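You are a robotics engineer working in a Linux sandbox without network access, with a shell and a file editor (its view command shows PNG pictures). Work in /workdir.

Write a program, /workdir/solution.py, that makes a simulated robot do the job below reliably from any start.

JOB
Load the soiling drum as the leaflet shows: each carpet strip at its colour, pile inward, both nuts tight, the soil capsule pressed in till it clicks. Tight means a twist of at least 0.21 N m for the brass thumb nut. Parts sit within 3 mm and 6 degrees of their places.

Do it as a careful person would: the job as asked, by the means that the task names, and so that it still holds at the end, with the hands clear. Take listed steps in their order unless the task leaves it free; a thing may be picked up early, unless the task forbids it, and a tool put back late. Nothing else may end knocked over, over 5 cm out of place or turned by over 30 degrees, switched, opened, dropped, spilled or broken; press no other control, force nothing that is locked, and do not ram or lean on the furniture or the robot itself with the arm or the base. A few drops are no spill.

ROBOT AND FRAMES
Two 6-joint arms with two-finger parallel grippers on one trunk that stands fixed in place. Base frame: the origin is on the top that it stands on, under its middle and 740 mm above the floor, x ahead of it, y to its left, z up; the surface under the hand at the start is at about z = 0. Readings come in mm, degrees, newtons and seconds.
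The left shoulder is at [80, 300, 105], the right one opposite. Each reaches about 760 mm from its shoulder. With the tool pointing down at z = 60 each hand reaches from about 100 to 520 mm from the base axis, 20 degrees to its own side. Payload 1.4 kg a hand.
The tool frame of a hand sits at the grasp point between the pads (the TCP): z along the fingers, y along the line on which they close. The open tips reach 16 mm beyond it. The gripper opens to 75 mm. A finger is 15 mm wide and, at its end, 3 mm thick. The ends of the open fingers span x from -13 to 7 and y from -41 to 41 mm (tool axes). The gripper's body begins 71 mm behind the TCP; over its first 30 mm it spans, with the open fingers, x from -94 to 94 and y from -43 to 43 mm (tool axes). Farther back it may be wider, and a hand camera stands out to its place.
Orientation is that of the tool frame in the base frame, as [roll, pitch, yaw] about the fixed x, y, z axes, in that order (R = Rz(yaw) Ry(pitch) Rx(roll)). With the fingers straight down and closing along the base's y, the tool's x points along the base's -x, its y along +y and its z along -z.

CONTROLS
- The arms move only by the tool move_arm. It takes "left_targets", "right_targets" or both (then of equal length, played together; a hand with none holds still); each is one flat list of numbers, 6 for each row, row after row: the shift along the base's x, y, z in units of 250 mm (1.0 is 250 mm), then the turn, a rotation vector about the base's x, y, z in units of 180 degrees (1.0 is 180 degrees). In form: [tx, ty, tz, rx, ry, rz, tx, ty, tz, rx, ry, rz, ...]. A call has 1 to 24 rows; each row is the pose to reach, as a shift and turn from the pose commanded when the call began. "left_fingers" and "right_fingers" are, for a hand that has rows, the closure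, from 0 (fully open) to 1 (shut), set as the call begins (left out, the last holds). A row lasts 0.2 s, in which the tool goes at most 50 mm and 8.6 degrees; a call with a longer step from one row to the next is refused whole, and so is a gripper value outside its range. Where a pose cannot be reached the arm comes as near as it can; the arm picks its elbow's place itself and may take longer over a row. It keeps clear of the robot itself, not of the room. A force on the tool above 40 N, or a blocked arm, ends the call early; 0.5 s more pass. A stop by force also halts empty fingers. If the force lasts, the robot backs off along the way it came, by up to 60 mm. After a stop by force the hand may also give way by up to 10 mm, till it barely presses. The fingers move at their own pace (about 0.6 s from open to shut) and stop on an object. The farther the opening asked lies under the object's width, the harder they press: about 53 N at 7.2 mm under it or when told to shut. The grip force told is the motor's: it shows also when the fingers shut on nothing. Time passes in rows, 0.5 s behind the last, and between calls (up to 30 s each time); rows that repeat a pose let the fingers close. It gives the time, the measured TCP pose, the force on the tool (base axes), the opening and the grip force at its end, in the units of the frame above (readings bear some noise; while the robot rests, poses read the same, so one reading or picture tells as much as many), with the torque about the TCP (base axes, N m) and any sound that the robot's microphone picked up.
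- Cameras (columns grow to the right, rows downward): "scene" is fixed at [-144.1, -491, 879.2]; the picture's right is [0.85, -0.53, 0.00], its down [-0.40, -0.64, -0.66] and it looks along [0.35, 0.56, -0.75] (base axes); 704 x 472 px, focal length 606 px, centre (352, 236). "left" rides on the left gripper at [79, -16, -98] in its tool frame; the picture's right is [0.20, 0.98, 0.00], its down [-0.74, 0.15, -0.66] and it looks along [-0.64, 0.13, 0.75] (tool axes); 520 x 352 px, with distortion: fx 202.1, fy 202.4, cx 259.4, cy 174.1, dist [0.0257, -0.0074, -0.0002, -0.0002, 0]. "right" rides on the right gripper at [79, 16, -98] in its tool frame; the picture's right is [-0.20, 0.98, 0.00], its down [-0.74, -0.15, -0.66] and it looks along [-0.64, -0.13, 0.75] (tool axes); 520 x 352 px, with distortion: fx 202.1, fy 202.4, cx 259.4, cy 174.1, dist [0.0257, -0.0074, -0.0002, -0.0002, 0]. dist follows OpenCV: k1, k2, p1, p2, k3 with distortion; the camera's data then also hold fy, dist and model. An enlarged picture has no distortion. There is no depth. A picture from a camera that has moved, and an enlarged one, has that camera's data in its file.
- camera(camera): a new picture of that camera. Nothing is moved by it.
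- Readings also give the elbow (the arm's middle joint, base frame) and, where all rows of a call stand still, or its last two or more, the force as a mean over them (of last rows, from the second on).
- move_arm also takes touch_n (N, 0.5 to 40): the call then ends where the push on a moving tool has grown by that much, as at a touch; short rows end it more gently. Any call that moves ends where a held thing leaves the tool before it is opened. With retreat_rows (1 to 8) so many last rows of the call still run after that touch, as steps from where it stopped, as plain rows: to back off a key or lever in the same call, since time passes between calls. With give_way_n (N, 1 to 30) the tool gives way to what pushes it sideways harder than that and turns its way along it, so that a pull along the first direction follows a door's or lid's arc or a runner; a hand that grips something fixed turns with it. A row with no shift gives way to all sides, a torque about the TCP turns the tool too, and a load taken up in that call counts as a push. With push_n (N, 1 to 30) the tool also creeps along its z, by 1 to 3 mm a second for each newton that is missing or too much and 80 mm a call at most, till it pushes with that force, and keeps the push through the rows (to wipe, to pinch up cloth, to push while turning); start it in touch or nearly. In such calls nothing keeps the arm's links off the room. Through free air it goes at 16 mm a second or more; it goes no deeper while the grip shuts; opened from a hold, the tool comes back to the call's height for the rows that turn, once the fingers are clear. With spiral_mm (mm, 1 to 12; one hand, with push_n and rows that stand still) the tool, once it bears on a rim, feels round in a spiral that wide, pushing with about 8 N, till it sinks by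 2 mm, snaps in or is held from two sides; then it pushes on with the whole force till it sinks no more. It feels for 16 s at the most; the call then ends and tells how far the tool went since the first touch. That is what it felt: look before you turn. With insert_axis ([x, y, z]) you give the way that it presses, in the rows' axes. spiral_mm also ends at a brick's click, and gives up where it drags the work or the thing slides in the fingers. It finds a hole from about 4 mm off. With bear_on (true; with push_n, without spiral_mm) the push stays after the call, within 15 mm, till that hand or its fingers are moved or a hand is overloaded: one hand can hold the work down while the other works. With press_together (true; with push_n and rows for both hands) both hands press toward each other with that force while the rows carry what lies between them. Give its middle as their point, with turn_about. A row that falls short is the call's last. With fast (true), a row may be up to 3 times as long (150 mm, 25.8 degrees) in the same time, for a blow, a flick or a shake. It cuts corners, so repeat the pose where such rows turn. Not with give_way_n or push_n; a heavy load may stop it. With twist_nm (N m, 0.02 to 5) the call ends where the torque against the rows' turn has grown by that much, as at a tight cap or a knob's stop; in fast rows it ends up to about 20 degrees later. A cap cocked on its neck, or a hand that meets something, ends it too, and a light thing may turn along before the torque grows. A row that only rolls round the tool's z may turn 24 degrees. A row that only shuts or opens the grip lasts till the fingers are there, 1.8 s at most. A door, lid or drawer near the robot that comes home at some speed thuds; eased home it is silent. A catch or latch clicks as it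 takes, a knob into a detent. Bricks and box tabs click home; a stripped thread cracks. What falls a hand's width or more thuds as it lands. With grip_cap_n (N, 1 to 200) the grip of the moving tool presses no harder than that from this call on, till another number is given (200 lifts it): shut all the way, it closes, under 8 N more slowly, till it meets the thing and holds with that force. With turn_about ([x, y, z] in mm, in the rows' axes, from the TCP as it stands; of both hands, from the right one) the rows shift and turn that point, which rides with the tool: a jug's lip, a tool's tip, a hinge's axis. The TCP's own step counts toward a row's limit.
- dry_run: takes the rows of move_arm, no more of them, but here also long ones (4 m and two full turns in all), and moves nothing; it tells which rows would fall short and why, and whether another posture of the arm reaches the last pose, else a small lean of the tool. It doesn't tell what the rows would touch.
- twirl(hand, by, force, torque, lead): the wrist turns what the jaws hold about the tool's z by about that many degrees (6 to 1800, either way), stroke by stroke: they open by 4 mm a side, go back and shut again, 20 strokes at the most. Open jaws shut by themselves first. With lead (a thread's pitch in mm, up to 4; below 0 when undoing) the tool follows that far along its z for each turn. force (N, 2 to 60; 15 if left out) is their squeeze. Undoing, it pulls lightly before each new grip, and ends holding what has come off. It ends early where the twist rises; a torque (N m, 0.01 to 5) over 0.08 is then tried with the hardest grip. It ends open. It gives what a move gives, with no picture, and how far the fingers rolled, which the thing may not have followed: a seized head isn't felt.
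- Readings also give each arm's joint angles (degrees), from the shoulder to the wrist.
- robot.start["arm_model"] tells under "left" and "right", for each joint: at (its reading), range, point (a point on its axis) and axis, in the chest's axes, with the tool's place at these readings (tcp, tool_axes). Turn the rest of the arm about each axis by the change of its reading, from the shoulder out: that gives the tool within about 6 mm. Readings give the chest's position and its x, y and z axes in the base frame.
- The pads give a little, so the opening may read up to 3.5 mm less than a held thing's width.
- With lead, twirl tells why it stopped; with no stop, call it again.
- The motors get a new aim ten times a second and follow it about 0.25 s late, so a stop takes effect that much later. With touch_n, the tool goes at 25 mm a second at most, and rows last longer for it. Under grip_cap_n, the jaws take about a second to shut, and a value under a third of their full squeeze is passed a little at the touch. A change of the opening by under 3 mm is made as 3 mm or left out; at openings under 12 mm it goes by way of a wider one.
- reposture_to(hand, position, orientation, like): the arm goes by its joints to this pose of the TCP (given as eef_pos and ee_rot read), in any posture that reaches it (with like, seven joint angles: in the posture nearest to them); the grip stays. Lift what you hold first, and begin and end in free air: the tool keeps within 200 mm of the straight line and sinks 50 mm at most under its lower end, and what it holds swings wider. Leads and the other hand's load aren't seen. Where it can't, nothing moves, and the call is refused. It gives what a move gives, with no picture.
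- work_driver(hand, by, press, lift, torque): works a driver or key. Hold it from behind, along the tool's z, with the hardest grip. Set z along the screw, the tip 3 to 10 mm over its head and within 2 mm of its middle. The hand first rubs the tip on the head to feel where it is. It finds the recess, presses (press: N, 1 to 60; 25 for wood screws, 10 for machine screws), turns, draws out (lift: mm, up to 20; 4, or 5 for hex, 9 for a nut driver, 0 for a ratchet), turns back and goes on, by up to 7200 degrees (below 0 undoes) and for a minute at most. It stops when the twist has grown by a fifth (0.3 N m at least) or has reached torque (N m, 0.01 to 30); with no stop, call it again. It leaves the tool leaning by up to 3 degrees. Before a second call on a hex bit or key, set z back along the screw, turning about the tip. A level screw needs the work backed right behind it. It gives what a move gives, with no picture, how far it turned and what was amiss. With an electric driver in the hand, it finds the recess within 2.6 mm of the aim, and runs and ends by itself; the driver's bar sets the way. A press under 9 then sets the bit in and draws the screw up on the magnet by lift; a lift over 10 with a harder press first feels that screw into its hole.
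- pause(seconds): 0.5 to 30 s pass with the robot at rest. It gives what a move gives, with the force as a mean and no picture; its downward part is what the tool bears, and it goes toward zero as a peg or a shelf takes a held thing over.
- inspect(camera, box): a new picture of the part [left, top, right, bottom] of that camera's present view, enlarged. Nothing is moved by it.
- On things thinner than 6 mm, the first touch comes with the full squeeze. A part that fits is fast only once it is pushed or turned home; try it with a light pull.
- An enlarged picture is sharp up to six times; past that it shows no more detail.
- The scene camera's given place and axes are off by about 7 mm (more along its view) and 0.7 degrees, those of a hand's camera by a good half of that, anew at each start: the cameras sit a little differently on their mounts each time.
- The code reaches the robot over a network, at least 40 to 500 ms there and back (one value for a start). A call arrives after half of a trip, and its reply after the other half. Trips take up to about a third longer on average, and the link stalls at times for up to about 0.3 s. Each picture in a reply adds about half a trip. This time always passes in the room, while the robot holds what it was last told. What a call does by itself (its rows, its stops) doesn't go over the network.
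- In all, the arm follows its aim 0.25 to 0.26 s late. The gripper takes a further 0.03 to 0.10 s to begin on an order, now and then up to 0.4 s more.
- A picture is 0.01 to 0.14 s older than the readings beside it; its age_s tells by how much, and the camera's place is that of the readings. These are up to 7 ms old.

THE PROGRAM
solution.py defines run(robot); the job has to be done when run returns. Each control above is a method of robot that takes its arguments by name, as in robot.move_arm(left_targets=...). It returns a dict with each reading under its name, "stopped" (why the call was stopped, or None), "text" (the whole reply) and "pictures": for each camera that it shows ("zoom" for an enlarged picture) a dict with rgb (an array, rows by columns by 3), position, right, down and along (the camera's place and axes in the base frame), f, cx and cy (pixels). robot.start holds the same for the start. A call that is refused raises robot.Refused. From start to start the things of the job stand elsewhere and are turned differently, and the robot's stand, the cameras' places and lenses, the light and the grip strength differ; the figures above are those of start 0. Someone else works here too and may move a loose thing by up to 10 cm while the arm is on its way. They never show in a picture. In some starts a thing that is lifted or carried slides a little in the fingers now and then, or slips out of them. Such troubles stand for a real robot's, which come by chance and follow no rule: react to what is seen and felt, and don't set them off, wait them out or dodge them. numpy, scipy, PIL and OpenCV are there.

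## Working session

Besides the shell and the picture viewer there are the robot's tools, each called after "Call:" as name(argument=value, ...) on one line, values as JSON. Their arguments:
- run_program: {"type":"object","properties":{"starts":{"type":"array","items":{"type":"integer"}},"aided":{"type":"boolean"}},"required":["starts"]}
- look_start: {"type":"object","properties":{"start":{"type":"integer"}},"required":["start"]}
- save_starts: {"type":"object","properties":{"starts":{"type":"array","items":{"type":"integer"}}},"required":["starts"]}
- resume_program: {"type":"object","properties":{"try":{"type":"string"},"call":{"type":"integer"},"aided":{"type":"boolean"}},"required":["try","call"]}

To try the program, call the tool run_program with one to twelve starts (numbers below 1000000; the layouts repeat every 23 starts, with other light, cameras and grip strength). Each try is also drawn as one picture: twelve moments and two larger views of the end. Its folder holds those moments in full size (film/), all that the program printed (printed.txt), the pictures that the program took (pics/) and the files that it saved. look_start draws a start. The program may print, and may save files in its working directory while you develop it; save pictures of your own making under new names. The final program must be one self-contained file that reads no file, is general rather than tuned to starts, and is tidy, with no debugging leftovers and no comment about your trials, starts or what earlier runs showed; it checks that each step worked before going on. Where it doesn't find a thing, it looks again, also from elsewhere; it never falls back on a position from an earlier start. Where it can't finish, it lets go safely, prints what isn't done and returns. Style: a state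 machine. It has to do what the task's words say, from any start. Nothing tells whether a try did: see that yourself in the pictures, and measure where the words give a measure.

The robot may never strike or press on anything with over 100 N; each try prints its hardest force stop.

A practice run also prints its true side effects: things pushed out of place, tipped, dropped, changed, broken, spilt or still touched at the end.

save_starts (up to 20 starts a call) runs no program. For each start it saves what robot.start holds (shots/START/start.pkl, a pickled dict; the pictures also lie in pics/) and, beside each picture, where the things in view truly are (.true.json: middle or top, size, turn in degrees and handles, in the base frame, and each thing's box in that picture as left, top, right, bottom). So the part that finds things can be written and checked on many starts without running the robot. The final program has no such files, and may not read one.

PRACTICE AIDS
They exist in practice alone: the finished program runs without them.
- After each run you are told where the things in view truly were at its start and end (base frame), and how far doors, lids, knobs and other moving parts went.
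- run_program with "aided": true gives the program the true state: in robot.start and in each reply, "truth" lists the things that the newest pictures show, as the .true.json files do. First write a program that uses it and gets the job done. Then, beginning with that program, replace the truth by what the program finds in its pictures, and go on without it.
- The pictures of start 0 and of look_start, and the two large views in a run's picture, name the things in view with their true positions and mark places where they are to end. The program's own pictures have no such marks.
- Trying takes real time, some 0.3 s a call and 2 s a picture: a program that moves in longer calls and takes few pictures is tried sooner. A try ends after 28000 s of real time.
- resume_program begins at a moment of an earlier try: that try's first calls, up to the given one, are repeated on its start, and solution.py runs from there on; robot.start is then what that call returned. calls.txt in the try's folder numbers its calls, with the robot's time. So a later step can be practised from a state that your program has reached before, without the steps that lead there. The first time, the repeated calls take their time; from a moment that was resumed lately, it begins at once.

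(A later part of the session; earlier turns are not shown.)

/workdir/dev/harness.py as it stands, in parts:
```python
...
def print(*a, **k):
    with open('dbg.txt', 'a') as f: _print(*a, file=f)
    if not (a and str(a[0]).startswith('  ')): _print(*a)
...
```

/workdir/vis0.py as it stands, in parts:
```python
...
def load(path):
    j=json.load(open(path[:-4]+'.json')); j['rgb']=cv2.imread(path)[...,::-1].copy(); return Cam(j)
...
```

```bash
cd /workdir; cat src/54_loose.py
```

```text
class LoosePart(Part):
    """A part that lies anywhere on the top, and may be moved while the hand is on its way."""

    stands_alone = True
    shape = None
    size = 0.0
    level = 0.0
    yaws = (0,)
    opening = FULL_OPENING
    force = 200.0

    def __init__(self, bench, *arms):
        super().__init__(bench, arms[0])
        self.arms = arms
        self.tried = []

    def spots(self, view):
        """Places in this view where the part may be."""
        raise NotImplementedError

    def grasps(self):
        """Arms and tool poses that grip the part where it lies, the better ones first."""
        raise NotImplementedError

    def extent(self, T, margin):
        return apply(T, grid(*[(-self.size - margin, self.size + margin)] * 2, (0,)))

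    def fit(self, view, guess, reach, yaws):
        step = max(1.5, reach / 10)
        guess = at(z=self.level - guess[2, 3]) @ guess
        start = search(view, self.shape, around(guess, step, reach, reach, 0, yaws), step)
        fit = Fit([(view, self.shape)], start, (5, 5, 1.2, 0.5, 0.5, 5), (3.5, 2.2, 1.5, 1, 0.7))
        dbg('fit', self.name, P6(fit.T), P6(inv(guess) @ fit.T)[:3], fit.hits, round(fit.share, 2))
        return upright(fit.T) if fit.share > 0.42 and fit.hits > 24 else None

    def spot_in(self, arm, view):
        """The part's pose, if it is at one of the likely places of this view."""
        seen = [self.bench.drum[:3, 3]]
        for spot in self.spots(view):
            if len(seen) < 5 and norm(spot[:2] - seen[0][:2]) > FLANGE_R and norm(np.array(seen) - spot, axis=1).min() > 12:
                seen.append(spot)
                guess = at(spot[0], spot[1], self.level)
                found = self.fit(arm.look(self.extent(guess, 30)), guess, 20, self.yaws)
                if found is not None:
                    return found
        return None

    def find(self):
        for arm in self.arms:
            self.bench.take_over(arm)
            arm.rise()
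            arm.grip(FULL_OPENING)
            for view in self.bench.scan(arm, None if self.lying is None else self.lying[:3, 3]):
                found = self.spot_in(arm, view)
                if found is not None:
                    self.lying = found
                    return
        raise Trouble("it is not found")

    def choose_grasp(self):
        """The first untried grasp with room enough round it, else the one with the most."""
        best, room = None, 0.0
        for arm, T in self.grasps():
            clearance = min(12.0, self.bench.clearance(arm, T, self.opening))
            fresh = all(other is not arm or norm(gap(T, tried)) > 5 for other, tried in self.tried)
            if fresh and clearance > room and arm.comes_down_to(T):
                best, room = (arm, T), clearance
        self.tried = [] if best is None else self.tried + [best]
        if best is None:
            raise Trouble("it cannot be gripped where it lies")
        return best[0], inv(self.lying) @ best[1]

    def pick(self):
        self.arm, grasp = self.choose_grasp()
        arm = self.arm
        self.bench.take_over(arm)
        arm.rise()
        arm.travel(arm.raised(self.lying @ grasp, SAFE_Z))
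        arm.grip(self.opening)
        for height, reach in ((55, 18), (25, 5)):
            arm.glide(arm.eased(at(z=height) @ self.lying @ grasp), 20)
            found = self.fit(arm.look(self.extent(self.lying, reach + 8)), self.lying, reach, (0,))
            if found is None:
                raise Trouble("it is no longer where it was")
            self.lying = found
        self.take(grasp, self.force)
        arm.lift(18)


def middles(patches):
    return [patch.mean(0) for patch in sorted(patches, key=len, reverse=True)]


class Tumbler(LoosePart):
    name = "tumbler"
    widths = (38, 47)
    shape = staticmethod(tumbler_shape)
    size = 30.0
    yaws = span(56, 8)
    opening = 62.0
    LEAN = 23.0

    def spots(self, view):
        return middles(blobs(view, merged(colour_mask(view, "yellow", 0.5), 9), TUMBLER_Z, 750, 3500))

    def grasps(self):
        """Across two of the upper balls."""
        for lean in (self.LEAN, self.LEAN + 6, self.LEAN - 8, 6, 0):
            for arm in self.arms:
                for yaw in (60, 180, 300):
                    yield arm, self.lying @ pinch(7.25 * heading(yaw) + UP * BALLS[0, 2], yaw, lean, 11.5)

    def measure(self):
        """See how the tumbler sits in the fingers."""
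        view = self.arm.look(apply(self.carried, grid((-35, 35), (-35, 35), (0, 40))))
        start = search(view, tumbler_shape, around(self.carried, 1.5, 3, 3, 3, (0,), span(8, 4), span(8, 4)), 1.5)
        fit = Fit([(view, tumbler_shape)], self.carried, (2, 2, 2, 6, 6, 4), (3, 2, 1, 0.7), start)
        dbg('held', P6(inv(self.carried) @ fit.T), round(fit.share, 2), fit.doubt(), self.arm.width)
        if fit.share > 0.5:
            self.held = inv(self.arm.tool) @ fit.T

    def over(self, z):
        """The tool pose that has the tumbler on the drum's axis with its lowest point at the height z."""
        arm, drum = self.arm, self.bench.drum
        # The leaflet shows the balls in line with these headings, at which the camera also misses the studs.
        yaw = min((75, 195, 315), key=lambda a: abs(wrap(bearing(drum[:3, 0]) + a - arm.azimuth(drum[:3, 3]))))
        askew = wrap(bearing((pinch((0, 0, 0), 0, self.LEAN) @ self.held)[:3, 0]) - 60, 120)
        tool = pinch((0, 0, 0), yaw - np.clip(askew, -8, 8), self.LEAN, 0)
        foot, balls = (tool @ self.held)[:3, 3], apply(tool @ self.held, BALLS)
        return arm.eased(drum @ at(-foot[0], -foot[1], z + BALL_R - balls[:, 2].min()) @ tool, apply(drum, UP * z))

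    def place(self):
        arm = self.arm
        arm.rise(self.carry_z)
        arm.travel(self.over(STUD_TOP + 15))
        arm.glide(self.over(STUD_TOP - 15))
        self.bench.sight_drum(arm)
        self.measure()
        arm.settle(self.over(FLANGE_Z), 1.5, 2)
        arm.lower(self.over(FLOOR_Z + 16))
        with contextlib.suppress(Trouble):
            self.bench.sight_drum(arm)
        # The fingers would bear on the strips if the hand went any lower.
        arm.settle(self.over(FLOOR_Z + 4), 0.7, 5)
        dbg('lag', arm.force, P6(inv(self.bench.drum) @ self.carried))
        if arm.tool[2, 3] > self.over(FLOOR_Z + 14)[2, 3]:
            raise Trouble("it does not go down into the drum")
        self.let_go(4.5)
        arm.lift(50)

    def check(self):
        self.bench.overview()
        floor = self.bench.drum @ at(z=FLOOR_Z)
        view = self.bench.left.look(self.extent(floor, 20)).tints()
        start = search(view, tumbler_shape, around(floor, 2, 18, 18, 0, self.yaws), 2)
        fit = Fit([(view, tumbler_shape)], start, (5, 5, 0.5, 0.5, 0.5, 5), (3, 1.5, 1), contrast=4)
        dbg('check', P6(inv(floor) @ fit.T), fit.hits, round(fit.share, 2))
        return fit.share > 0.42


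class Ring(LoosePart):
    name = "seal ring"
    widths = (5, 12.5)
    shape = staticmethod(ring_shape)
    size = RING_OUTER
    opening = 34.0

    def spots(self, view):
        """The centres of circles through the orange patches."""
        found = []
        for patch in sorted(blobs(view, colour_mask(view, "orange", 0.6), 8, 900, 15000), key=len, reverse=True):
            xy = patch[:, :2]
            x, y, rest = np.linalg.lstsq(np.c_[2 * xy, np.ones(len(xy))], (xy ** 2).sum(1), rcond=None)[0]
            if 55 ** 2 < rest + x * x + y * y < 95 ** 2:
                found.append(np.array([x, y, 0]))
        return found

    def grasps(self):
        """By the wall, with the ring to the left of the fingers."""
        middle = self.lying[:3, 3]
        for lean, roll in grid((0, 10, 20, 30), (-55, -70, -40, -85, -25, -10, 10, 30)):
            yaw = self.arm.azimuth(middle) + roll
            yield self.arm, pinch(middle + (RING_INNER + RING_OUTER) / 2 * heading(yaw - 90) + UP * 8, yaw, lean)

    def measure(self):
        arm = self.arm
        view = arm.look()
        start = search(view, ring_shape, around(self.carried, 1.5, 4, 4, 6, (0,), span(4, 2), span(4, 2)), 1.5)
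        fit = Fit([(view, ring_shape)], self.carried, (3, 3, 3, 3, 3, 0.1), (3, 2, 1, 0.7), start)
        dbg('held', P6(inv(self.carried) @ fit.T), round(fit.share, 2), fit.doubt(), arm.width)
        if fit.share > 0.4:
            self.held = inv(arm.tool) @ fit.T

    def over(self, z):
        """The tool pose that has the ring round the drum's axis at the height z."""
        drum = self.bench.drum
        side = min((0, 180), key=lambda a: norm(apply(drum, 70 * heading(a)) - self.arm.foot))
        ring = drum @ at(z=z) @ rz(side - bearing(inv(self.held)[:3, 3]))
        return self.arm.eased(ring @ inv(self.held), ring[:3, 3], 1.5)

    def place(self):
        arm = self.arm
        arm.rise(self.carry_z)
        arm.travel(self.over(STUD_TOP + 18))
        self.bench.sight_drum(arm)
        self.measure()
        arm.settle(self.over(STUD_TOP + 8))
        arm.settle(self.over(97))
        self.bench.sight_drum(arm)
        self.measure()
        arm.settle(self.over(COLLAR_Z + 5), 0.6, 3)
        dbg('aim', P6(inv(self.bench.drum) @ self.carried))
        lag = arm.lower(self.over(FLANGE_Z - 2), 3, 6)
        dbg('lag', lag, arm.force)
        self.let_go(6)
        self.bench.landmarks["drum"] = np.eye(4), ringed_drum_shape
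        self.bench.landmarks.update({way: (at(0, way * STUD_R), stud_shape) for way in (-1, 1)})
        arm.lift(45)

    def check(self):
        view = self.bench.overview()
        seat = self.bench.drum @ at(z=FLANGE_Z)
        fit = Fit([(view, ring_shape)], seat, (4, 4, 3, 3, 3, 0.1), (5, 3, 1.5, 0.8))
        off = inv(seat) @ fit.T
        dbg('check', P6(off), fit.share)
        self.lying = fit.T
        return fit.share > 0.4 and norm(off[:3, 3]) < 2.8 and tilt_of(off) < 1.2

    def secure(self):
        self.bench.landmarks["ring"] = at(*(inv(self.bench.drum) @ self.lying)[:2, 3], FLANGE_Z), ring_rim_shape


class Lid(LoosePart):
    name = "lid"
    widths = (30, 39)
    shape = staticmethod(lid_shape)
    size = 85.0
    opening = 56.0
    LEAN = 25.0

    def spots(self, view):
        return middles(blobs(view, dark_mask(view), KNOB_TOP / 2, 650, 2200))

    def fit(self, view, guess, reach, yaws):
        knob = search(view, knob_shape, around(guess, 1.5, reach, reach), 1.5)
        knob = Fit([(view, knob_shape)], knob, (5, 5, 1, 0.3, 0.3, 0.1), (3, 2, 1))
        if knob.share < 0.6:
            return None
        turns = span(90, 1) if reach >= 20 else span(4, 1)
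        start = search(view, holes_shape, around(knob.T, 1.5, 3, 3, 0, turns), 1.0)
        fit = Fit([(view, lid_shape)], start, (5, 5, 2, 0.7, 0.7, 3), (3, 2, 1, 0.7), contrast=5)
        dbg('fit', self.name, P6(fit.T), P6(inv(guess) @ fit.T)[:3], fit.hits, round(fit.share, 2), knob.share)
        return upright(fit.T) if fit.share > 0.5 else None

    def grasps(self):
        """By the knob, turned so that the arm reaches the drum and the camera sees both holes there."""
        drum = self.bench.drum
        toward = wrap(self.arm.azimuth(drum[:3, 3]) - bearing(drum[:3, 0]), 180)
        for roll, turn in grid((20, 10, 0, 30), (0, 180)):
            yield self.arm, self.lying @ pinch(UP * (KNOB_TOP - 11), toward - roll * np.sign(toward) + turn, self.LEAN)

    def measure(self, eye):
        """See from the camera of the arm eye where the held lid is."""
        guess = self.carried
        view = eye.look(apply(guess, spokes(12) * (LID_R + 8) + UP * LID_TOP))
        holes = holes_shape if eye is self.arm else near_hole_shape
        start = search(view, lid_body_shape, around(guess, 1.5, 6, 6, 7.5, (0,), span(3, 1.5), span(3, 1.5)), 1.5)
        body = Fit([(view, lid_body_shape)], guess, (3, 3, 3, 3, 3, 0.01), (2, 1, 0.6), start, 5)
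        start = search(view, holes, around(body.T, 0.75, y=1.5, yaws=span(6, 0.4)), 0.75)
        fit = Fit([(view, lid_body_shape), (view, holes)], guess, (2, 2, 2, 3, 3, 3), (1.2, 0.8, 0.6), start, 5)
        dbg('held', eye.side, P6(inv(guess) @ fit.T), round(fit.share, 2), np.round([fit.doubt((0, 86, 0)), fit.doubt((0, -86, 0))], 2), self.arm.width)
        dbg('   at', P6(inv(self.bench.drum) @ fit.T))
        if fit.share < 0.35:
            raise Trouble("it is not seen in the hand")
        self.held = inv(self.arm.tool) @ fit.T

    def seat(self, lid):
        """The lid's place nearest to this pose."""
        return max((self.bench.drum @ rz(a) for a in (0, 180)), key=lambda T: T[:3, 0] @ lid[:3, 0])

    def holes(self):
        """The mouths of the held lid's holes, measured from the tops of their studs."""
        ends = grid((0,), (-STUD_R, STUD_R), (0,))
        return apply(inv(self.seat(self.carried)) @ self.carried, ends) - ends - UP * STUD_TOP

    def over(self, z):
        """The tool pose that has the lid's holes over the studs, its foot at the height z."""
        drum = self.bench.drum
        lids = [drum @ at(z=z) @ rz(a) for a in (0, 180)]
        lid = min(lids, key=lambda T: (T @ inv(self.held))[:3, 0] @ heading(self.arm.azimuth(drum[:3, 3])))
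        return self.arm.eased(lid @ inv(self.held), lid[:3, 3], 1.5)

    def thread(self, eye):
        """Line the holes up just over the studs and set them on. True if both studs went in."""
        arm = self.arm
        arm.glide(self.over(STUD_TOP + 9))
        for _ in range(4):
            arm.settle(self.over(STUD_TOP + 5), 0.6, 2)
            self.measure(eye)
            dbg('holes', self.holes().ravel())
            if norm(self.holes()[:, :2], axis=1).max() < 1.0:
                break
        arm.shift(-UP * (self.holes()[:, 2].mean() + 5), stride=3)
        for radius in (0.0, 3.0, 4.5):
            if radius:
                arm.stir(radius, 1.5)
            self.measure(eye)
            dbg('lag', arm.force, self.holes().ravel())
            if self.holes()[:, 2].max() < -2.2:
                return True
        arm.lift(20)
        self.measure(eye)
        return False

    def place(self):
        arm, eye = self.arm, self.bench.left
        if self.carried[2, 3] < LID_Z:
            self.measure(arm)
        self.bench.watch()
        arm.rise(self.carry_z)
        arm.travel(self.over(STUD_TOP + 18))
        self.measure(eye)
        if not any(self.thread(eye) for _ in range(3)):
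            raise Trouble("it does not go over the studs")
        lag = arm.lower(self.over(LID_Z - 2), 4)
        dbg('lag', lag, arm.force, self.holes().ravel())
        if lag > 12:
            raise Trouble("it sticks on the studs")
        self.let_go(14)
        arm.lift(30)

    def check(self):
        self.bench.park(self.arm)
        view = self.bench.watch()
        seat = self.bench.drum @ at(z=LID_Z)
        fit = Fit([(view, lid_body_shape)], seat, (3, 3, 5, 3, 3, 1), (5, 3, 1.5, 0.8), contrast=5)
        off = inv(seat) @ fit.T
        dbg('check', P6(off), fit.share)
        self.lying = fit.T
        return fit.share > 0.5 and norm(off[:3, 3]) < 2.5 and tilt_of(off) < 1.5

    def secure(self):
        self.bench.landmarks["lid"] = at(*(inv(self.bench.drum) @ self.lying)[:2, 3], LID_Z), lid_body_shape
```

```bash
cd /workdir; cat src/10_geometry.py src/20_vision.py; cat devlib.py; cat dev/harness.py dev/all.py
```

```text
import contextlib
import copy

import cv2
import numpy as np
from scipy.optimize import least_squares
from scipy.spatial.transform import Rotation

# Lengths are in mm, angles in degrees, poses are 4 x 4 matrices.
# The world frame is the base frame, pinned to the drum once that has been found.

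inv = np.linalg.inv
norm = np.linalg.norm
UP = np.array([0.0, 0.0, 1.0])


class Trouble(Exception):
    """A step did not work as planned."""


# ---------------------------------------------------------------- geometry

def pose(shift=(0, 0, 0), turn=(0, 0, 0)):
    """The pose with this origin and this rotation vector."""
    T = np.eye(4)
    T[:3, :3] = cv2.Rodrigues(np.radians(np.asarray(turn, float)))[0]
    T[:3, 3] = shift
    return T


def rx(angle):
    return pose(turn=(angle, 0, 0))


def ry(angle):
    return pose(turn=(0, angle, 0))


def rz(angle):
    return pose(turn=(0, 0, angle))


def at(x=0.0, y=0.0, z=0.0):
    return pose((x, y, z))


def turn_of(R):
    return Rotation.from_matrix(R[:3, :3]).as_rotvec(degrees=True)


def gap(A, B):
    """Shift and turn, in world axes, that take pose A to pose B."""
    return np.r_[B[:3, 3] - A[:3, 3], turn_of(B[:3, :3] @ A[:3, :3].T)]


def nudged(T, step):
    """T shifted, and turned about its own origin, in world axes."""
    out = pose(turn=step[3:]) @ T
    out[:3, 3] = T[:3, 3] + step[:3]
    return out


def apply(T, points):
    return np.asarray(points, float) @ T[:3, :3].T + T[:3, 3]


def unit(v):
    v = np.asarray(v, float)
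    return v / (norm(v, axis=-1, keepdims=True) + 1e-12)


def wrap(angle, period=360.0):
    return (angle + period / 2) % period - period / 2


def bearing(v):
    return np.degrees(np.arctan2(v[1], v[0]))


def heading(angle):
    return np.array([np.cos(np.radians(angle)), np.sin(np.radians(angle)), 0.0])


def tilt_of(T):
    return np.degrees(np.arccos(np.clip(abs(T[2, 2]), 0, 1)))


def upright(T):
    """T with its z axis set straight up."""
    return pose(T[:3, 3]) @ rz(bearing(T[:3, 0]))


def grid(*axes):
    return np.stack(np.meshgrid(*axes, indexing="ij"), -1).reshape(-1, len(axes))


def span(half, step):
    n = int(np.ceil(half / step))
    return np.arange(-n, n + 1) * float(step)


FINGERS_DOWN = ry(180)
# ---------------------------------------------------------------- pictures and outlines
# An outline is an array of edge samples in a thing's own frame. Each row holds a point, the
# edge's direction, a direction to its inner side, and the colour that grows toward that side.

ANY = (0, 0, 0)
RED = (1, -1, 0)
YELLOW = (0.5, 0.5, -1)
WARM = (1, 0, -1)
TAN = (0.15, 0, -0.85)
GREEN = (-1, 1, 0)
BLUE = (-1, 0, 1)
DARK = (-0.33, -0.33, -0.33)
PALE = (0.33, 0.33, 0.33)


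def samples(points, along, inward, colour):
    return np.hstack(np.broadcast_arrays(*[np.atleast_2d(np.asarray(a, float))
                                           for a in (points, along, inward, colour)]))


def placed(T, outline):
    R = T[:3, :3].T
    return samples(apply(T, outline[:, :3]), outline[:, 3:6] @ R, outline[:, 6:9] @ R, outline[:, 9:])


def line(a, b, inward, colour, count):
    a, b = np.array(a, float), np.array(b, float)
    return samples(np.linspace(a, b, count), unit(b - a), inward, colour)


def spokes(count):
    return np.array([heading(a) for a in (np.arange(count) + 0.5) * 360 / count])


def circle(radius, z, colour, count, hollow=False):
    out = spokes(count)
    return samples(out * radius + UP * z, np.cross(UP, out), out if hollow else -out, colour)


def cylinder(eye, radius, bottom, top, colour, count, hollow=False, sides=0):
    """The silhouette of an upright cylinder, or of a bore, from an eye above it."""
    out = spokes(count)
    facing = (out @ eye > radius) != hollow
    rim = circle(radius, top, colour, count, hollow)
    rim[facing, 2] = bottom
    parts = [rim]
    if sides and norm(eye[:2]) > 2 * radius:
        for way in (-1, 1):
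            n = heading(bearing(eye) + way * np.degrees(np.arccos(radius / norm(eye[:2]))))
            parts.append(line(n * radius + UP * (bottom + 2), n * radius + UP * (top - 2), -n, colour, sides))
    return np.vstack(parts)


def ball(eye, middle, radius, colour, count):
    ray = unit(eye - middle)
    a = unit(np.cross(ray, (0.1, 1, 0)))
    out = spokes(count)[:, :2] @ np.array([a, np.cross(ray, a)])
    sine = radius / norm(eye - middle)
    return samples(middle + radius * (out * np.sqrt(1 - sine ** 2) + ray * sine), np.cross(ray, out), -out, colour)


class View:
    """A picture with the pose of its camera."""

    def __init__(self, picture, T=None):
        self.image = picture["rgb"].astype(np.float32)
        self.size = np.array(self.image.shape[1::-1])
        self.f = np.array([picture["f"], picture.get("fy", picture["f"])])
        self.centre = np.array([picture["cx"], picture["cy"]]) - 0.5
        self.dist = np.array(picture.get("dist", np.zeros(5)), float)
        if T is None:
            axes = np.array([picture["right"], picture["down"], picture["along"]]).T
            T = pose(picture["position"], turn_of(axes))
        self.T = T

    @property
    def eye(self):
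        return self.T[:3, 3]

    def tints(self):
        """The same view with light and shade taken out."""
        view = copy.copy(self)
        smooth = cv2.GaussianBlur(self.image, (0, 0), 0.8)
        view.image = 300 * smooth / (smooth.sum(-1, keepdims=True) + 30)
        return view

    def project(self, points):
        local = (np.asarray(points, float) - self.eye) @ self.T[:3, :3]
        xy = local[..., :2] / np.maximum(local[..., 2:], 1.0)
        r2 = np.minimum((xy ** 2).sum(-1, keepdims=True), 3.5)
        return xy * (1 + self.dist[0] * r2 + self.dist[1] * r2 ** 2) * self.f + self.centre

    def rays(self, pixels):
        xy = (np.atleast_2d(pixels) - self.centre) / self.f
        r2 = (xy ** 2).sum(-1, keepdims=True)
        xy = xy / (1 + self.dist[0] * r2 + self.dist[1] * r2 ** 2)
        return np.c_[xy, np.ones(len(xy))] @ self.T[:3, :3].T

    def on_level(self, pixels, z):
        """Where the rays through these pixels meet the height z."""
        rays = self.rays(pixels)
        return self.eye + rays * ((z - self.eye[2]) / np.minimum(rays[:, 2], -1e-3))[:, None]

    def scale(self, point):
        """Pixels to the millimetre at this point."""
        return self.f[0] / max((np.asarray(point) - self.eye) @ self.T[:3, 2], 1.0)

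    def inside(self, pixels, margin=3):
        return ((pixels >= margin) & (pixels <= self.size - 1 - margin)).all(-1)

    def read(self, pixels, image=None, how=cv2.INTER_LINEAR):
        """The picture's values at these pixels."""
        image = self.image if image is None else image
        flat = np.clip(pixels, -9, 9999).reshape(-1, 2).astype(np.float32)
        block = np.resize(flat, (len(flat) // 512 + 1, 512, 2))
        values = cv2.remap(image, block, None, how, borderMode=cv2.BORDER_REPLICATE)
        return values.reshape(-1, *image.shape[2:])[:len(flat)].reshape(pixels.shape[:-1] + image.shape[2:])

    def normals(self, outline):
        """Pixels and inward picture normals of an outline in world axes."""
        pixels = self.project(outline[:, :3])
        along = unit(self.project(outline[:, :3] + 0.1 * outline[:, 3:6]) - pixels)
        normal = along[:, ::-1] * (1, -1)
        inward = self.project(outline[:, :3] + 0.1 * outline[:, 6:9]) - pixels
        return pixels, normal * np.where((normal * inward).sum(1) < 0, -1, 1)[:, None]

    def edges(self, outline, reach, contrast):
        """The best edge within reach pixels of each sample: seen, found, its pixel, its normal."""
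        pixels, normal = self.normals(outline)
        steps = span(reach + 1.5, 0.5)
        across = pixels[:, None] + normal[:, None] * steps[None, :, None]
        along = (normal[:, ::-1] * (1, -1))[:, None]
        profile = np.mean([self.read(across + along * k, how=cv2.INTER_CUBIC) for k in (-1.5, -0.5, 0.5, 1.5)], 0)
        rise = strength(profile[:, 4:] - profile[:, :-4], outline[:, None, 9:])
        steps = steps[2:-2]
        peak = (rise[:, 1:-1] >= rise[:, :-2]) & (rise[:, 1:-1] >= rise[:, 2:]) & (rise[:, 1:-1] > contrast)
        merit = np.where(peak, np.sqrt(np.abs(rise[:, 1:-1])) / (1 + (steps[1:-1] / reach) ** 2), 0)
        best = merit.argmax(1) + 1
        before, top, after = (rise[np.arange(len(best)), best + k] for k in (-1, 0, 1))
        offset = steps[best] + 0.25 * (before - after) / np.minimum(before - 2 * top + after, -1e-6)
        seen = self.inside(pixels)
        return seen, seen & peak.any(1), pixels + normal * offset[:, None], normal


def strength(change, colour):
    return np.where(colour.any(-1), (change * colour).sum(-1), norm(change, axis=-1) * 0.6)


def search(view, shape, poses, step):
    """The one of these poses at which the shape's outline lies best on the picture's edges."""
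    poses = np.array(poses)
    middle = poses[len(poses) // 2]
    outline = shape(apply(inv(middle), view.eye))
    blur = max(0.8, 0.5 * step * view.scale(middle[:3, 3]))
    smooth = cv2.GaussianBlur(view.image, (0, 0), blur)
    slope_x = cv2.Sobel(smooth, cv2.CV_32F, 1, 0, scale=blur * 2.5 / 8)
    slope_y = cv2.Sobel(smooth, cv2.CV_32F, 0, 1, scale=blur * 2.5 / 8)
    scores = []
    for batch in np.array_split(poses, len(poses) // 500 + 1):
        def pixels_of(points):
            return view.project(points @ batch[:, :3, :3].transpose(0, 2, 1) + batch[:, None, :3, 3])
        pixels = pixels_of(outline[:, :3])
        normal = unit(pixels_of(outline[:, :3] + outline[:, 3:6]) - pixels)[..., ::-1] * (1, -1)
        inward = pixels_of(outline[:, :3] + 0.1 * outline[:, 6:9]) - pixels
        normal *= np.sign((normal * inward).sum(-1, keepdims=True))
        change = view.read(pixels, slope_x) * normal[..., :1] + view.read(pixels, slope_y) * normal[..., 1:]
        scores.append((np.tanh(strength(change, outline[:, 9:]) / 30) * view.inside(pixels)).mean(1))
    return poses[np.concatenate(scores).argmax()]


def around(T, step, x=0, y=0, z=0, yaws=(0,), rolls=(0,), pitches=(0,)):
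    """Poses on a grid round T, in its own axes."""
    steps = grid(span(x, step), span(y, step), span(z, step), rolls, pitches, yaws)
    poses = np.tile(np.eye(4), (len(steps), 1, 1))
    poses[:, :3, :3] = Rotation.from_euler("xyz", steps[:, 3:], degrees=True).as_matrix()
    poses[:, :3, 3] = steps[:, :3]
    return T @ poses


class Fit:
    """A pose fitted to the edges in one or more pictures, held to a guess by its spread."""

    def __init__(self, sights, guess, spread, reaches=(2.0, 1.0, 0.5), start=None, contrast=8):
        self.T = guess if start is None else start
        firmness = 1 / np.array(spread, float) ** 2
        for reach in reaches:
            matches = [self._match(view, shape, reach, contrast) for view, shape in sights]
            for _ in range(4):
                rows, errors, widths = (np.concatenate(a) for a in zip(*[self._errors(*m[1:]) for m in matches]))
                weights = 1 / (1 + (errors / widths) ** 2) ** 2
                off = inv(guess) @ self.T
                self.information = (rows.T * weights) @ rows + np.diag(firmness)
                pull = (rows.T * weights) @ errors + firmness * np.r_[off[:3, 3], turn_of(off)]
                step = -np.linalg.solve(self.information, pull)
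                self.T = self.T @ pose(step[:3], step[3:])
        self.hits = int((np.abs(errors) < 1.5 * widths).sum())
        self.share = self.hits / max(sum(m[0] for m in matches), 1)

    def _match(self, view, shape, reach, contrast):
        outline = shape(apply(inv(self.T), view.eye))
        reach = max(1.5, reach * view.scale(apply(self.T, outline[:, :3].mean(0))))
        seen, found, pixels, normals = view.edges(placed(self.T, outline), reach, contrast)
        return seen.sum(), view, outline[found, :3], pixels[found], normals[found], 0.2 + reach / 4

    def _errors(self, view, points, pixels, normals, width):
        def error(shift):
            return ((view.project(apply(self.T, points + shift)) - pixels) * normals).sum(1)
        errors = error(0)
        slope = np.stack([(error(0.01 * axis) - errors) / 0.01 for axis in np.eye(3)], 1)
        return np.c_[slope, np.radians(np.cross(points, slope))], errors, np.full(len(errors), width)

    def doubt(self, point=(0, 0, 0)):
        """How far this point of the thing would be off if the edges were off by a pixel."""
        lever = np.c_[np.eye(3), np.radians(np.cross(np.eye(3), point)).T]
        return float(np.sqrt(np.trace(lever @ inv(self.information) @ lever.T)))
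import glob, pickle, sys, os
def source(parts=None):
    return '\n\n'.join(open(f).read() for f in sorted(glob.glob('/workdir/src/[0-9]*.py')))
exec(compile(source(),'core','exec'),globals())
np.set_printoptions(precision=2,suppress=True,linewidth=170)
from tools_montage import montage
def save(path,rgb): cv2.imwrite(path,np.ascontiguousarray(np.clip(rgb,0,255).astype(np.uint8)[...,::-1]))
def draw(view,outline=None,sc=2,col=(0,255,0),im=None,gain=1,pts=None):
    if im is None: im=cv2.resize(np.clip(view.image*gain,0,255).astype(np.uint8),None,fx=sc,fy=sc,interpolation=cv2.INTER_CUBIC)
    P=outline[:,:3] if outline is not None else pts
    if P is not None:
      for u in view.project(P):
        if np.abs(u).max()<2000: cv2.circle(im,tuple(np.round(((u+.5)*sc-.5)*16).astype(int)),14,col,-1,cv2.LINE_AA,4)
    return im
def show(view,shape,T,**k): return draw(view,placed(T,shape(apply(inv(T),view.eye))),**k)
class Run:
    def __init__(s,name):
        s.dir=glob.glob('/workdir/runs/'+name+'*')[0]; s.log=pickle.load(open(s.dir+'/log.pkl','rb'))
        s.meta={e[1]:e for e in s.log if e[0]=='view'}
        files=sorted(f for f in glob.glob(s.dir+'/pics/*.png') if not os.path.basename(f).startswith('000'))
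        ns=[e[1] for e in s.log if e[0]=='call' and e[2] in('camera','inspect')]
        s.files=dict(zip(ns[::-1],files[::-1]))
    def rgb(s,n): return cv2.imread(s.files[n])[...,::-1]
    def view(s,n):
        v=s._view(n); v.n=n; return v
    def _view(s,n):
        e=s.meta[n]; return View(dict(e[3],rgb=s.rgb(n)),e[2])
    def reply(s,n): return [e for e in s.log if e[0]=='call' and e[1]<=n and 'left_width' in e[4]][-1][4]
def dbg(*a): print(*a)
def P6(T): return np.r_[T[:3, 3], turn_of(T)]
def label(im,t):
    im=np.ascontiguousarray(im); cv2.putText(im,str(t),(3,14),0,0.5,(255,255,0),1); return im
def ov(r,n,k=0):
    f=sorted(glob.glob(r.dir+'/ov_%04d*'%n))
    return label(cv2.imread(f[k])[...,::-1] if f else r.rgb(n),n)
def sheet(ims,cols=2,size=(520,352),path='v/a.png'):
    ims=[cv2.resize(np.ascontiguousarray(np.clip(i,0,255).astype(np.uint8)),size) for i in ims]
    while len(ims)%cols: ims.append(np.zeros_like(ims[0]))
    save(path,np.vstack([np.hstack(ims[i:i+cols]) for i in range(0,len(ims),cols)]))
def moves(r,side,a=0,b=1e9):
    for e in r.log:
        if e[0]=='call' and a<=e[1]<=b and side+'_width' in e[4] and e[2] not in('camera','inspect'):
            print(e[1],e[2][:5],len(e[3].get(side+'_targets',[]))//6,e[4]['t'],e[4][side+'_eef_pos'],e[4][side+'_ee_rot'],e[4][side+'_wrist_force'],e[4][side+'_torque'],e[4][side+'_width'],(e[4]['stopped'] or '')[:40])
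def fitdims(vs,mk,p0,T,reach=(4,2,1,.6,.4),spread=(10,10,.1,.3,.3,30),each=True,prior=.05):
    """each view gets its own xy shift; dims are shared"""
    p=np.array(p0,float); n=len(p); Ts=[T]*len(vs) if not isinstance(T,list) else list(T)
    for r in reach:
        for it in range(2):
            D=[]
            for i,v in enumerate(vs):
                f=Fit([(v,mk(p))],Ts[i],spread,(r,),contrast=5); Ts[i]=f.T
                eye=apply(inv(f.T),v.eye)
                D.append((eye,)+v.edges(placed(f.T,mk(p)(eye)),max(1.5,r*v.scale(f.T[:3,3])),5)+(f.share,))
            def res(q):
                return np.concatenate([((v.project(apply(Ts[i]@at(*q[n+2*i:n+2*i+2]),mk(q[:n])(d[0])[d[2],:3]))-d[3][d[2]])*d[4][d[2]]).sum(1) for i,(v,d) in enumerate(zip(vs,D))]+[(q[:n]-p0)*prior])
            q=least_squares(res,np.r_[p,np.zeros(2*len(vs))],loss='cauchy',f_scale=1).x; p=q[:n]; Ts=[Ts[i]@at(*q[n+2*i:n+2*i+2]) for i in range(len(vs))]
    print(p,[round(d[5],2) for d in D]); [print('   ',P6(t)) for t in Ts]
    return [show(v,mk(p),t,sc=1) for v,t in zip(vs,Ts)]
def fits(r,n): return [e for e in r.log if e[0]=='fit' and n in e[2]]
# ---- dev harness
import pickle as _pk, io as _io, os as _os, time as _tm, types as _ty, traceback as _tb
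np.set_printoptions(precision=2, suppress=True, linewidth=200)
_D = dict(n=0, log=[], ov=0, overlays=True)
_print = print
def print(*a, **k):
    with open('dbg.txt', 'a') as f: _print(*a, file=f)
    if not (a and str(a[0]).startswith('  ')): _print(*a)
class _Proxy:
    def __init__(s, r): s._r = r; s.start = r.start; s.Refused = r.Refused
    def __getattr__(s, name):
        f = getattr(s._r, name)
        def g(**kw):
            try:
                out = f(**kw)
            except s.Refused as e:
                print('   [%d] REFUSED' % _D['n'], name, e); raise
            _D['n'] += 1
            if 't' in out: _D['t'] = out['t']
            if 'truth' in out: _D['truth'] = out['truth']
            _D['log'].append(('call', _D['n'], name, kw, {k: v for k, v in out.items() if k != 'pictures'}))
            for p in out.get('pictures', {}).values(): p['n'] = _D['n']
            if out.get('stopped'): print('   [%d] stopped:' % _D['n'], out['stopped'])
            if name in ('twirl',): print('   [%d]' % _D['n'], {k: v for k, v in out.items() if k not in _D['keys']})
            else:
                for k in out:
                    if k not in _D['keys'] and name not in ('camera', 'inspect'): print('   [%d] %s: %s' % (_D['n'], k, out[k]))
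            return out
        return g
def dbg(*a): print('  [%d %.0fs]' % (_D['n'], _D.get('t', 0)), *a)
def P6(T): return np.r_[T[:3, 3], turn_of(T)]
_vi = View.__init__
def _vinit(s, picture, T=None):
    _vi(s, picture, T); s.n = picture.get('n', 0)
    if s.n: _D['log'].append(('view', s.n, s.T.copy(), {k: v for k, v in picture.items() if k != 'rgb'}))
View.__init__ = _vinit
_fi = Fit.__init__
def _finit(s, sights, guess, *a, **k):
    _fi(s, sights, guess, *a, **k)
    _D['log'].append(('fit', _D['n'], [v.n for v, _ in sights], guess, s.T, s.hits, s.share))
    if _D['overlays']:
        v, shape = sights[-1]
        im = np.clip(v.image, 0, 255).astype(np.uint8)[..., ::-1].copy()
        for T, col in ((guess, (255, 0, 255)), (s.T, (0, 255, 0))):
            for u in v.project(placed(T, shape(apply(inv(T), v.eye)))[:, :3]):
                if np.abs(u).max() < 2000: cv2.circle(im, tuple(int(x) for x in np.round(u * 16)), 12, col, -1, cv2.LINE_AA, 4)
        cv2.putText(im, '%d %.2f' % (s.hits, s.share), (3, 345), 0, 0.5, (0, 255, 255), 1)
        _D['ov'] += 1
        cv2.imwrite('ov_%04d_%04d.jpg' % (v.n, _D['ov']), im, [1, 88])
Fit.__init__ = _finit
class _PK(_pk.Pickler):
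    def persistent_id(s, o):
        if isinstance(o, _Proxy): return 'robot'
        if isinstance(o, (type, _ty.FunctionType)) and globals().get(o.__name__) is o: return 'g:' + o.__name__
class _UP(_pk.Unpickler):
    def persistent_load(s, i): return _D['robot'] if i == 'robot' else globals()[i[2:]]
def snap(job, tag=''):
    with open('state_%04d_%s.pkl' % (_D['n'], tag), 'wb') as f: _PK(f).dump((job, _D['n'], _D['keys']))
_run = run
def run(robot):
    r = _D['robot'] = _Proxy(robot); _D['keys'] = set(robot.start) | {'left_mean force', 'right_mean force', "left joints allow a turn about the tool's z of", "right joints allow a turn about the tool's z of", 'stopped', 'text', 'pictures', 'truth'}
    if 'truth' in robot.start: _D['truth'] = robot.start['truth']
    t0 = _tm.time()
    try:
        if RESUME:
            job, _D['n'], _D['keys'] = _UP(open(RESUME, 'rb')).load()
        else:
            job = Job(r)
        main(job)
    except Exception:
        print(_tb.format_exc())
    finally:
        _pk.dump(_D['log'], open('log.pkl', 'wb'))
        print('real %.0f s cpu %.0f s calls %d robot %.0f s' % (_tm.time() - t0, _tm.process_time(), _D['n'], _D.get('t', 0)))
def main(job):
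    while job.state != "end":
        job.step()
```

```bash
cd /workdir; for s in 107 112 113 110; do echo "== $s"; ls runs/027_start$s | head -3; grep -n "tumbler" runs/027_start$s/printed.txt | head -20; done; awk '/== find tumbler/{f=1} f' runs/027_start107/dbg.txt | cut -c1-220 | head -50
```

```text
== 107
calls.txt
dbg.txt
film
1:tumbler, pick: the fingers met something
2:tumbler, pick: it cannot be gripped where it lies
3:tumbler, pick: it cannot be gripped where it lies
4:tumbler, pick: it cannot be gripped where it lies
5:tumbler, pick: it cannot be gripped where it lies
6:tumbler, pick: it cannot be gripped where it lies
7:tumbler, pick: it cannot be gripped where it lies
8:Not done: tumbler, seal ring, lid, thumb nut 1, thumb nut 2, soil capsule
== 112
calls.txt
dbg.txt
film
1:tumbler, pick: the fingers met something
2:tumbler, pick: the fingers met something
3:tumbler, pick: the fingers met something
4:tumbler, pick: it cannot be gripped where it lies
5:tumbler, pick: the fingers met something
6:tumbler, pick: the fingers met something
7:tumbler, pick: the fingers met something
8:Not done: tumbler, seal ring, lid, thumb nut 1, thumb nut 2, soil capsule
== 113
calls.txt
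dbg.txt
film
1:tumbler, pick: a line is out of the right arm's reach
2:tumbler, pick: the fingers met something
3:tumbler, pick: the fingers met something
4:tumbler, pick: it cannot be gripped where it lies
5:tumbler, pick: a line is out of the right arm's reach
6:tumbler, pick: the fingers met something
7:tumbler, pick: the fingers met something
8:Not done: tumbler, seal ring, lid, thumb nut 1, thumb nut 2, soil capsule
== 110
calls.txt
dbg.txt
film
1:tumbler, pick: the fingers met something
2:tumbler, pick: the fingers met something
3:tumbler, pick: the fingers met something
4:tumbler, pick: the fingers met something
5:tumbler, pick: the fingers met something
  [201 292s] == find tumbler
  [205 296s] fit tumbler [ 124.45 -221.51   -1.83   -0.05   -0.01   13.9 ] [ 0.6   0.66 -1.83] 50 0.94
  [205 296s] == pick tumbler
  [210 305s] fit tumbler [ 126.14 -222.6     1.72   -0.13    0.17   13.8 ] [ 1.38 -1.47  1.72] 54 0.96
  [212 307s] fit tumbler [ 125.36 -223.35    2.01   -0.33    0.08   13.9 ] [-0.93 -0.54  2.01] 50 0.96
   [213] right hand out of reach, approached as far as the arm can: row 1 (row 1: the arm would meet the robot's body; short by 5.0 mm and 0.0 degrees)
   [214] right hand out of reach, approached as far as the arm can: row 1 (row 1: the arm would meet the robot's body; short by 4.0 mm and 0.0 degrees)
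   [215] right hand out of reach, approached as far as the arm can: row 1 (row 1: the arm would meet the robot's body; short by 4.0 mm and 0.0 degrees)
tumbler, pick: the fingers met something
  [215 309s] == recover tumbler
  [217 312s] == find tumbler
  [223 320s] fit tumbler [ 124.87 -222.82   -1.09   -0.12   -0.05   13.75] [ 0.23  1.62 -1.09] 49 0.88
  [223 320s] == pick tumbler
tumbler, pick: it cannot be gripped where it lies
  [223 320s] == recover tumbler
  [225 323s] == find tumbler
  [229 325s] fit tumbler [ 123.32 -222.96   -0.92   -0.09    0.02   13.79] [-0.28  0.77 -0.92] 51 0.91
  [229 325s] == pick tumbler
tumbler, pick: it cannot be gripped where it lies
  [229 325s] == recover tumbler
  [231 328s] == find tumbler
  [236 332s] fit tumbler [ 123.27 -222.58   -1.35   -0.12   -0.01   13.72] [-0.2  -0.31 -1.35] 49 0.88
  [236 332s] == pick tumbler
tumbler, pick: it cannot be gripped where it lies
  [236 332s] == recover tumbler
  [238 335s] == find tumbler
  [242 337s] fit tumbler [ 122.53 -222.4    -1.08   -0.14    0.05   13.82] [ 0.02  0.24 -1.08] 51 0.91
  [242 337s] == pick tumbler
tumbler, pick: it cannot be gripped where it lies
  [242 337s] == recover tumbler
  [244 340s] == find tumbler
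  [249 344s] fit tumbler [ 123.41 -222.06   -1.19   -0.13    0.06   13.79] [-0.14 -0.05 -1.19] 52 0.93
  [249 344s] == pick tumbler
tumbler, pick: it cannot be gripped where it lies
  [249 344s] == recover tumbler
  [251 346s] == find tumbler
  [255 349s] fit tumbler [ 123.31 -222.01   -1.19   -0.11    0.03   13.82] [-0.31 -0.16 -1.19] 52 0.93
  [255 349s] == pick tumbler
tumbler, pick: it cannot be gripped where it lies
  [255 349s] == stop tumbler
Not done: tumbler, seal ring, lid, thumb nut 1, thumb nut 2, soil capsule
real 503 s cpu 13 s calls 256 robot 352 s
```

```bash
cd /workdir; for s in 112 113 110; do echo "== $s"; awk '/== find tumbler/{f=1} /seal ring/{f=0} f' runs/027_start$s/dbg.txt | grep -v "fit tumbler\|== " | cut -c1-200 | sed 's/hand out of reach, approached as far as the arm can//' | head -40; done; grep -h -o "row [0-9]*: [a-z' ]*" runs/027_start*/dbg.txt | sed 's/row [0-9]*//' | sort | uniq -c
```

```text
== 112
   [214] right : row 2 (row 2: the arm would meet the robot's body; short by 9.0 mm and 0.0 degrees)
   [216] right : row 1 (row 1: the arm would meet the robot's body; short by 8.0 mm and 0.0 degrees)
   [217] right : row 1 (row 1: the arm would meet the robot's body; short by 12.0 mm and 0.0 degrees)
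   [218] right : row 1 (row 1: the arm would meet the robot's body; short by 5.0 mm and 0.0 degrees)
tumbler, pick: the fingers met something
   [232] right : row 2 (row 2: the arm would meet the robot's body; short by 8.0 mm and 0.0 degrees)
   [234] right : row 1 (row 1: the arm would meet the robot's body; short by 8.0 mm and 0.0 degrees)
   [235] right : row 1 (row 1: the arm would meet the robot's body; short by 14.0 mm and 0.0 degrees)
   [236] right : row 1 (row 1: the arm would meet the robot's body; short by 6.0 mm and 0.0 degrees)
tumbler, pick: the fingers met something
   [251] right : row 1 (row 1: the arm would meet the robot's body; short by 6.0 mm and 0.0 degrees)
   [253] right : row 1 (row 1: the arm would meet the robot's body; short by 14.0 mm and 0.0 degrees)
   [254] right : row 1 (row 1: the arm would meet the robot's body; short by 11.0 mm and 0.0 degrees)
   [255] right : row 1 (row 1: the arm would meet the robot's body; short by 4.0 mm and 0.0 degrees)
tumbler, pick: the fingers met something
tumbler, pick: it cannot be gripped where it lies
   [278] right : row 1 (row 1: the arm would meet the robot's body; short by 7.0 mm and 0.0 degrees)
   [279] right : row 1 (row 1: the arm would meet the robot's body; short by 6.0 mm and 0.0 degrees)
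   [280] right : row 1 (row 1: the arm would meet the robot's body; short by 4.0 mm and 0.0 degrees)
tumbler, pick: the fingers met something
   [294] right : row 2 (row 2: the arm would meet the robot's body; short by 10.0 mm and 0.0 degrees)
   [296] right : row 1 (row 1: the arm would meet the robot's body; short by 8.0 mm and 0.0 degrees)
   [297] right : row 1 (row 1: the arm would meet the robot's body; short by 13.0 mm and 0.0 degrees)
   [298] right : row 1 (row 1: the arm would meet the robot's body; short by 5.0 mm and 0.0 degrees)
tumbler, pick: the fingers met something
   [313] right : row 1 (row 1: the arm would meet the robot's body; short by 4.0 mm and 0.0 degrees)
   [315] right : row 1 (row 1: the arm would meet the robot's body; short by 13.0 mm and 0.0 degrees)
   [316] right : row 1 (row 1: the arm would meet the robot's body; short by 10.0 mm and 0.0 degrees)
   [317] right : row 1 (row 1: the arm would meet the robot's body; short by 5.0 mm and 0.0 degrees)
tumbler, pick: the fingers met something
== 113
tumbler, pick: a line is out of the right arm's reach
   [215] right : row 4 (row 4: the arm would meet the robot's body; short by 7.0 mm and 3.0 degrees)
   [217] right : row 1 (row 1: the arm would meet the robot's body; short by 16.0 mm and 2.0 degrees)
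   [219] right : row 1 (row 1: the arm would meet the robot's body; short by 15.0 mm and 2.0 degrees)
   [220] right : row 1 (row 1: the arm would meet the robot's body; short by 15.0 mm and 2.0 degrees)
   [221] right : row 1 (row 1: the arm would meet the robot's body; short by 5.0 mm and 0.0 degrees)
tumbler, pick: the fingers met something
   [233] right : row 4 (row 4: the arm would meet the robot's body; short by 3.0 mm and 1.0 degrees)
   [235] right : row 1 (row 1: the arm would meet the robot's body; short by 15.0 mm and 2.0 degrees)
   [237] right : row 1 (row 1: the arm would meet the robot's body; short by 14.0 mm and 1.0 degrees)
   [238] right : row 1 (row 1: the arm would meet the robot's body; short by 13.0 mm and 1.0 degrees)
   [239] right : row 1 (row 1: the arm would meet the robot's body; short by 5.0 mm and 0.0 degrees)
tumbler, pick: the fingers met something
tumbler, pick: it cannot be gripped where it lies
tumbler, pick: a line is out of the right arm's reach
   [267] right : row 4 (row 4: the arm would meet the robot's body; short by 5.0 mm and 2.0 degrees)
   [269] right : row 1 (row 1: the arm would meet the robot's body; short by 16.0 mm and 2.0 degrees)
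   [271] right : row 1 (row 1: the arm would meet the robot's body; short by 14.0 mm and 2.0 degrees)
   [272] right : row 1 (row 1: the arm would meet the robot's body; short by 14.0 mm and 2.0 degrees)
   [273] right : row 1 (row 1: the arm would meet the robot's body; short by 5.0 mm and 0.0 degrees)
tumbler, pick: the fingers met something
   [285] right : row 5 (row 5: the arm would meet the robot's body; short by 11.0 mm and 3.0 degrees)
   [287] right : row 1 (row 1: the arm would meet the robot's body; short by 19.0 mm and 2.0 degrees)
   [289] right : row 1 (row 1: the arm would meet the robot's body; short by 12.0 mm and 1.0 degrees)
   [290] right : row 1 (row 1: the arm would meet the robot's body; short by 12.0 mm and 1.0 degrees)
   [291] right : row 1 (row 1: the arm would meet the robot's body; short by 5.0 mm and 0.0 degrees)
tumbler, pick: the fingers met something
== 110
   [210] left : row 1 (row 1: the arm would meet the robot's body; short by 9.0 mm and 1.0 degrees)
   [211] left : row 1 (row 1: the arm would meet the robot's body; short by 7.0 mm and 0.0 degrees)
   [212] left : row 1 (row 1: the arm would meet the robot's body; short by 4.0 mm and 0.0 degrees)
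tumbler, pick: the fingers met something
   [225] left : row 2 (row 2: the arm would meet the robot's body; short by 5.0 mm and 0.0 degrees)
   [227] left : row 1 (row 1: the arm would meet the robot's body; short by 10.0 mm and 1.0 degrees)
   [228] left : row 1 (row 1: the arm would meet the robot's body; short by 8.0 mm and 0.0 degrees)
   [229] left : row 1 (row 1: the arm would meet the robot's body; short by 4.0 mm and 0.0 degrees)
tumbler, pick: the fingers met something
   [246] right : row 4 (row 4: the arm would meet the robot's body; short by 6.0 mm and 0.0 degrees)
tumbler, pick: the fingers met something
   [260] left : row 2 (row 2: the arm would meet the robot's body; short by 5.0 mm and 1.0 degrees)
   [262] left : row 1 (row 1: the arm would meet the robot's body; short by 8.0 mm and 0.0 degrees)
   [263] left : row 1 (row 1: the arm would meet the robot's body; short by 12.0 mm and 0.0 degrees)
   [264] left : row 1 (row 1: the arm would meet the robot's body; short by 5.0 mm and 0.0 degrees)
tumbler, pick: the fingers met something
   [281] right : row 3 (row 3: the arm would meet the robot's body; short by 5.0 mm and 0.0 degrees)
tumbler, pick: the fingers met something
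   [299] right : row 4 (row 4: the arm would meet the robot's body; short by 4.0 mm and 0.0 degrees)
   [300] right : row 1 (row 1: the arm would meet the robot's body; short by 4.0 mm and 0.0 degrees)
  [302 519s] take tumbler 42.0 [ 0.05  1.21  3.69 -0.23 -0.09  0.04]
  [307 528s] drum right [-2.96  0.19 -0.65  0.01  0.26  0.2 ] 145 0.75 0.14
  [308 528s] held [ 0.18 -0.74 -3.67  0.39  0.19 -0.32] 0.89 0.45390635649300426 42.0
  [312 536s] drum right [ 0.93  2.56  0.84  1.4  -0.22 -0.4 ] 66 0.28 0.26
  [313 536s] drum right [ 0.61  2.37  0.47 -0.06 -0.11  0.  ] 126 0.52 0.16
  [318 545s] lag [-0.4  0.6 -0.6] [  2.09   2.73  15.01   3.16 -29.15 130.97]
  [324 558s] drum left [-0.92  1.16  0.15 -0.02  0.22  0.02] 151 0.95 0.28
  [325 558s] check [ 1.48  3.62 -0.92 -0.09  0.14 13.74] 54 0.96
     61 : the arm would meet the robot's body
```

```bash
cd /workdir; cat t12.py; python3 - <<'E'
import json,glob
for s in range(23):
    d=json.load(open(glob.glob('shots/%d/pics/*scene.true.json'%s)[0]))
    d=d if isinstance(d,list) else d.get('things',d)
    out=[]
    for t in d:
        if any(k in t['name'] for k in ('tumbler','nut')): out.append((t['name'][:7],t.get('middle') or t.get('top'),t.get('turn')))
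    print(s,out)
E
```

```text
from devlib import *
def dbg(*a): pass
import devlib; devlib.dbg=dbg
class R: pass
st=pickle.load(open('shots/3/start.pkl','rb'))
r=R(); r.start=st
b=Bench(r); b.drum=at(295,110); b.rack=at(358,375)@rz(-90)
from concurrent.futures import ProcessPoolExecutor
def one(a):
    kind,x,y,yaw=a
    p={'t':lambda:Tumbler(b,b.left,b.right),'n':lambda:Nut(b),'l':lambda:Lid(b,b.right),'r':lambda:Ring(b,b.left)}[kind]()
    p.lying=at(x,y)@rz(yaw)
    try:
        arm,g=p.choose_grasp(); T=p.lying@g
        return '%s%02d'%(arm.side[0],round(tilt_of(T)))+('!' if b.clearance(arm,T,p.opening)<8 else ' ')
    except Trouble: return '--- '
def table(kind,xs,ys,yaws):
    with ProcessPoolExecutor(8) as ex:
        res=iter(ex.map(one,[(kind,x,y,w) for x in xs for y in ys for w in yaws]))
        print(kind,'y:',list(ys))
        for x in xs: print('%4d'%x,'|'.join(''.join(next(res) for w in yaws) for y in ys))
if __name__=='__main__':
    table('t',range(30,311,56),range(-10,-351,-68),(0,30,60,90))
    table('n',range(0,341,42),range(150,-281,-43),(0,))
    table('l',range(270,471,40),range(-30,-271,-40),(0,))
    table('r',range(170,591,60),range(450,681,45),(0,))
0 [('studded', None, None), ('brass t', None, None), ('brass t', None, None)]
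1 [('studded', None, None), ('brass t', None, None), ('brass t', None, None)]
2 [('studded', None, None), ('brass t', None, None), ('brass t', None, None)]
3 [('studded', None, None), ('brass t', None, None), ('brass t', None, None)]
4 [('studded', None, None), ('brass t', None, None), ('brass t', None, None)]
5 [('studded', None, None), ('brass t', None, None), ('brass t', None, None)]
6 [('studded', None, None), ('brass t', None, None), ('brass t', None, None)]
7 [('studded', None, None), ('brass t', None, None), ('brass t', None, None)]
8 [('studded', None, None), ('brass t', None, None), ('brass t', None, None)]
9 [('studded', None, None), ('brass t', None, None), ('brass t', None, None)]
10 [('studded', None, None), ('brass t', None, None), ('brass t', None, None)]
11 [('studded', None, None), ('brass t', None, None), ('brass t', None, None)]
12 [('studded', None, None), ('brass t', None, None), ('brass t', None, None)]
13 [('studded', None, None), ('brass t', None, None), ('brass t', None, None)]
14 [('studded', None, None), ('brass t', None, None), ('brass t', None, None)]
15 [('studded', None, None), ('brass t', None, None), ('brass t', None, None)]
16 [('studded', None, None), ('brass t', None, None), ('brass t', None, None)]
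17 [('studded', None, None), ('brass t', None, None), ('brass t', None, None)]
18 [('studded', None, None), ('brass t', None, None), ('brass t', None, None)]
19 [('studded', None, None), ('brass t', None, None), ('brass t', None, None)]
20 [('studded', None, None), ('brass t', None, None), ('brass t', None, None)]
21 [('studded', None, None), ('brass t', None, None), ('brass t', None, None)]
22 [('studded', None, None), ('brass t', None, None), ('brass t', None, None)]
```

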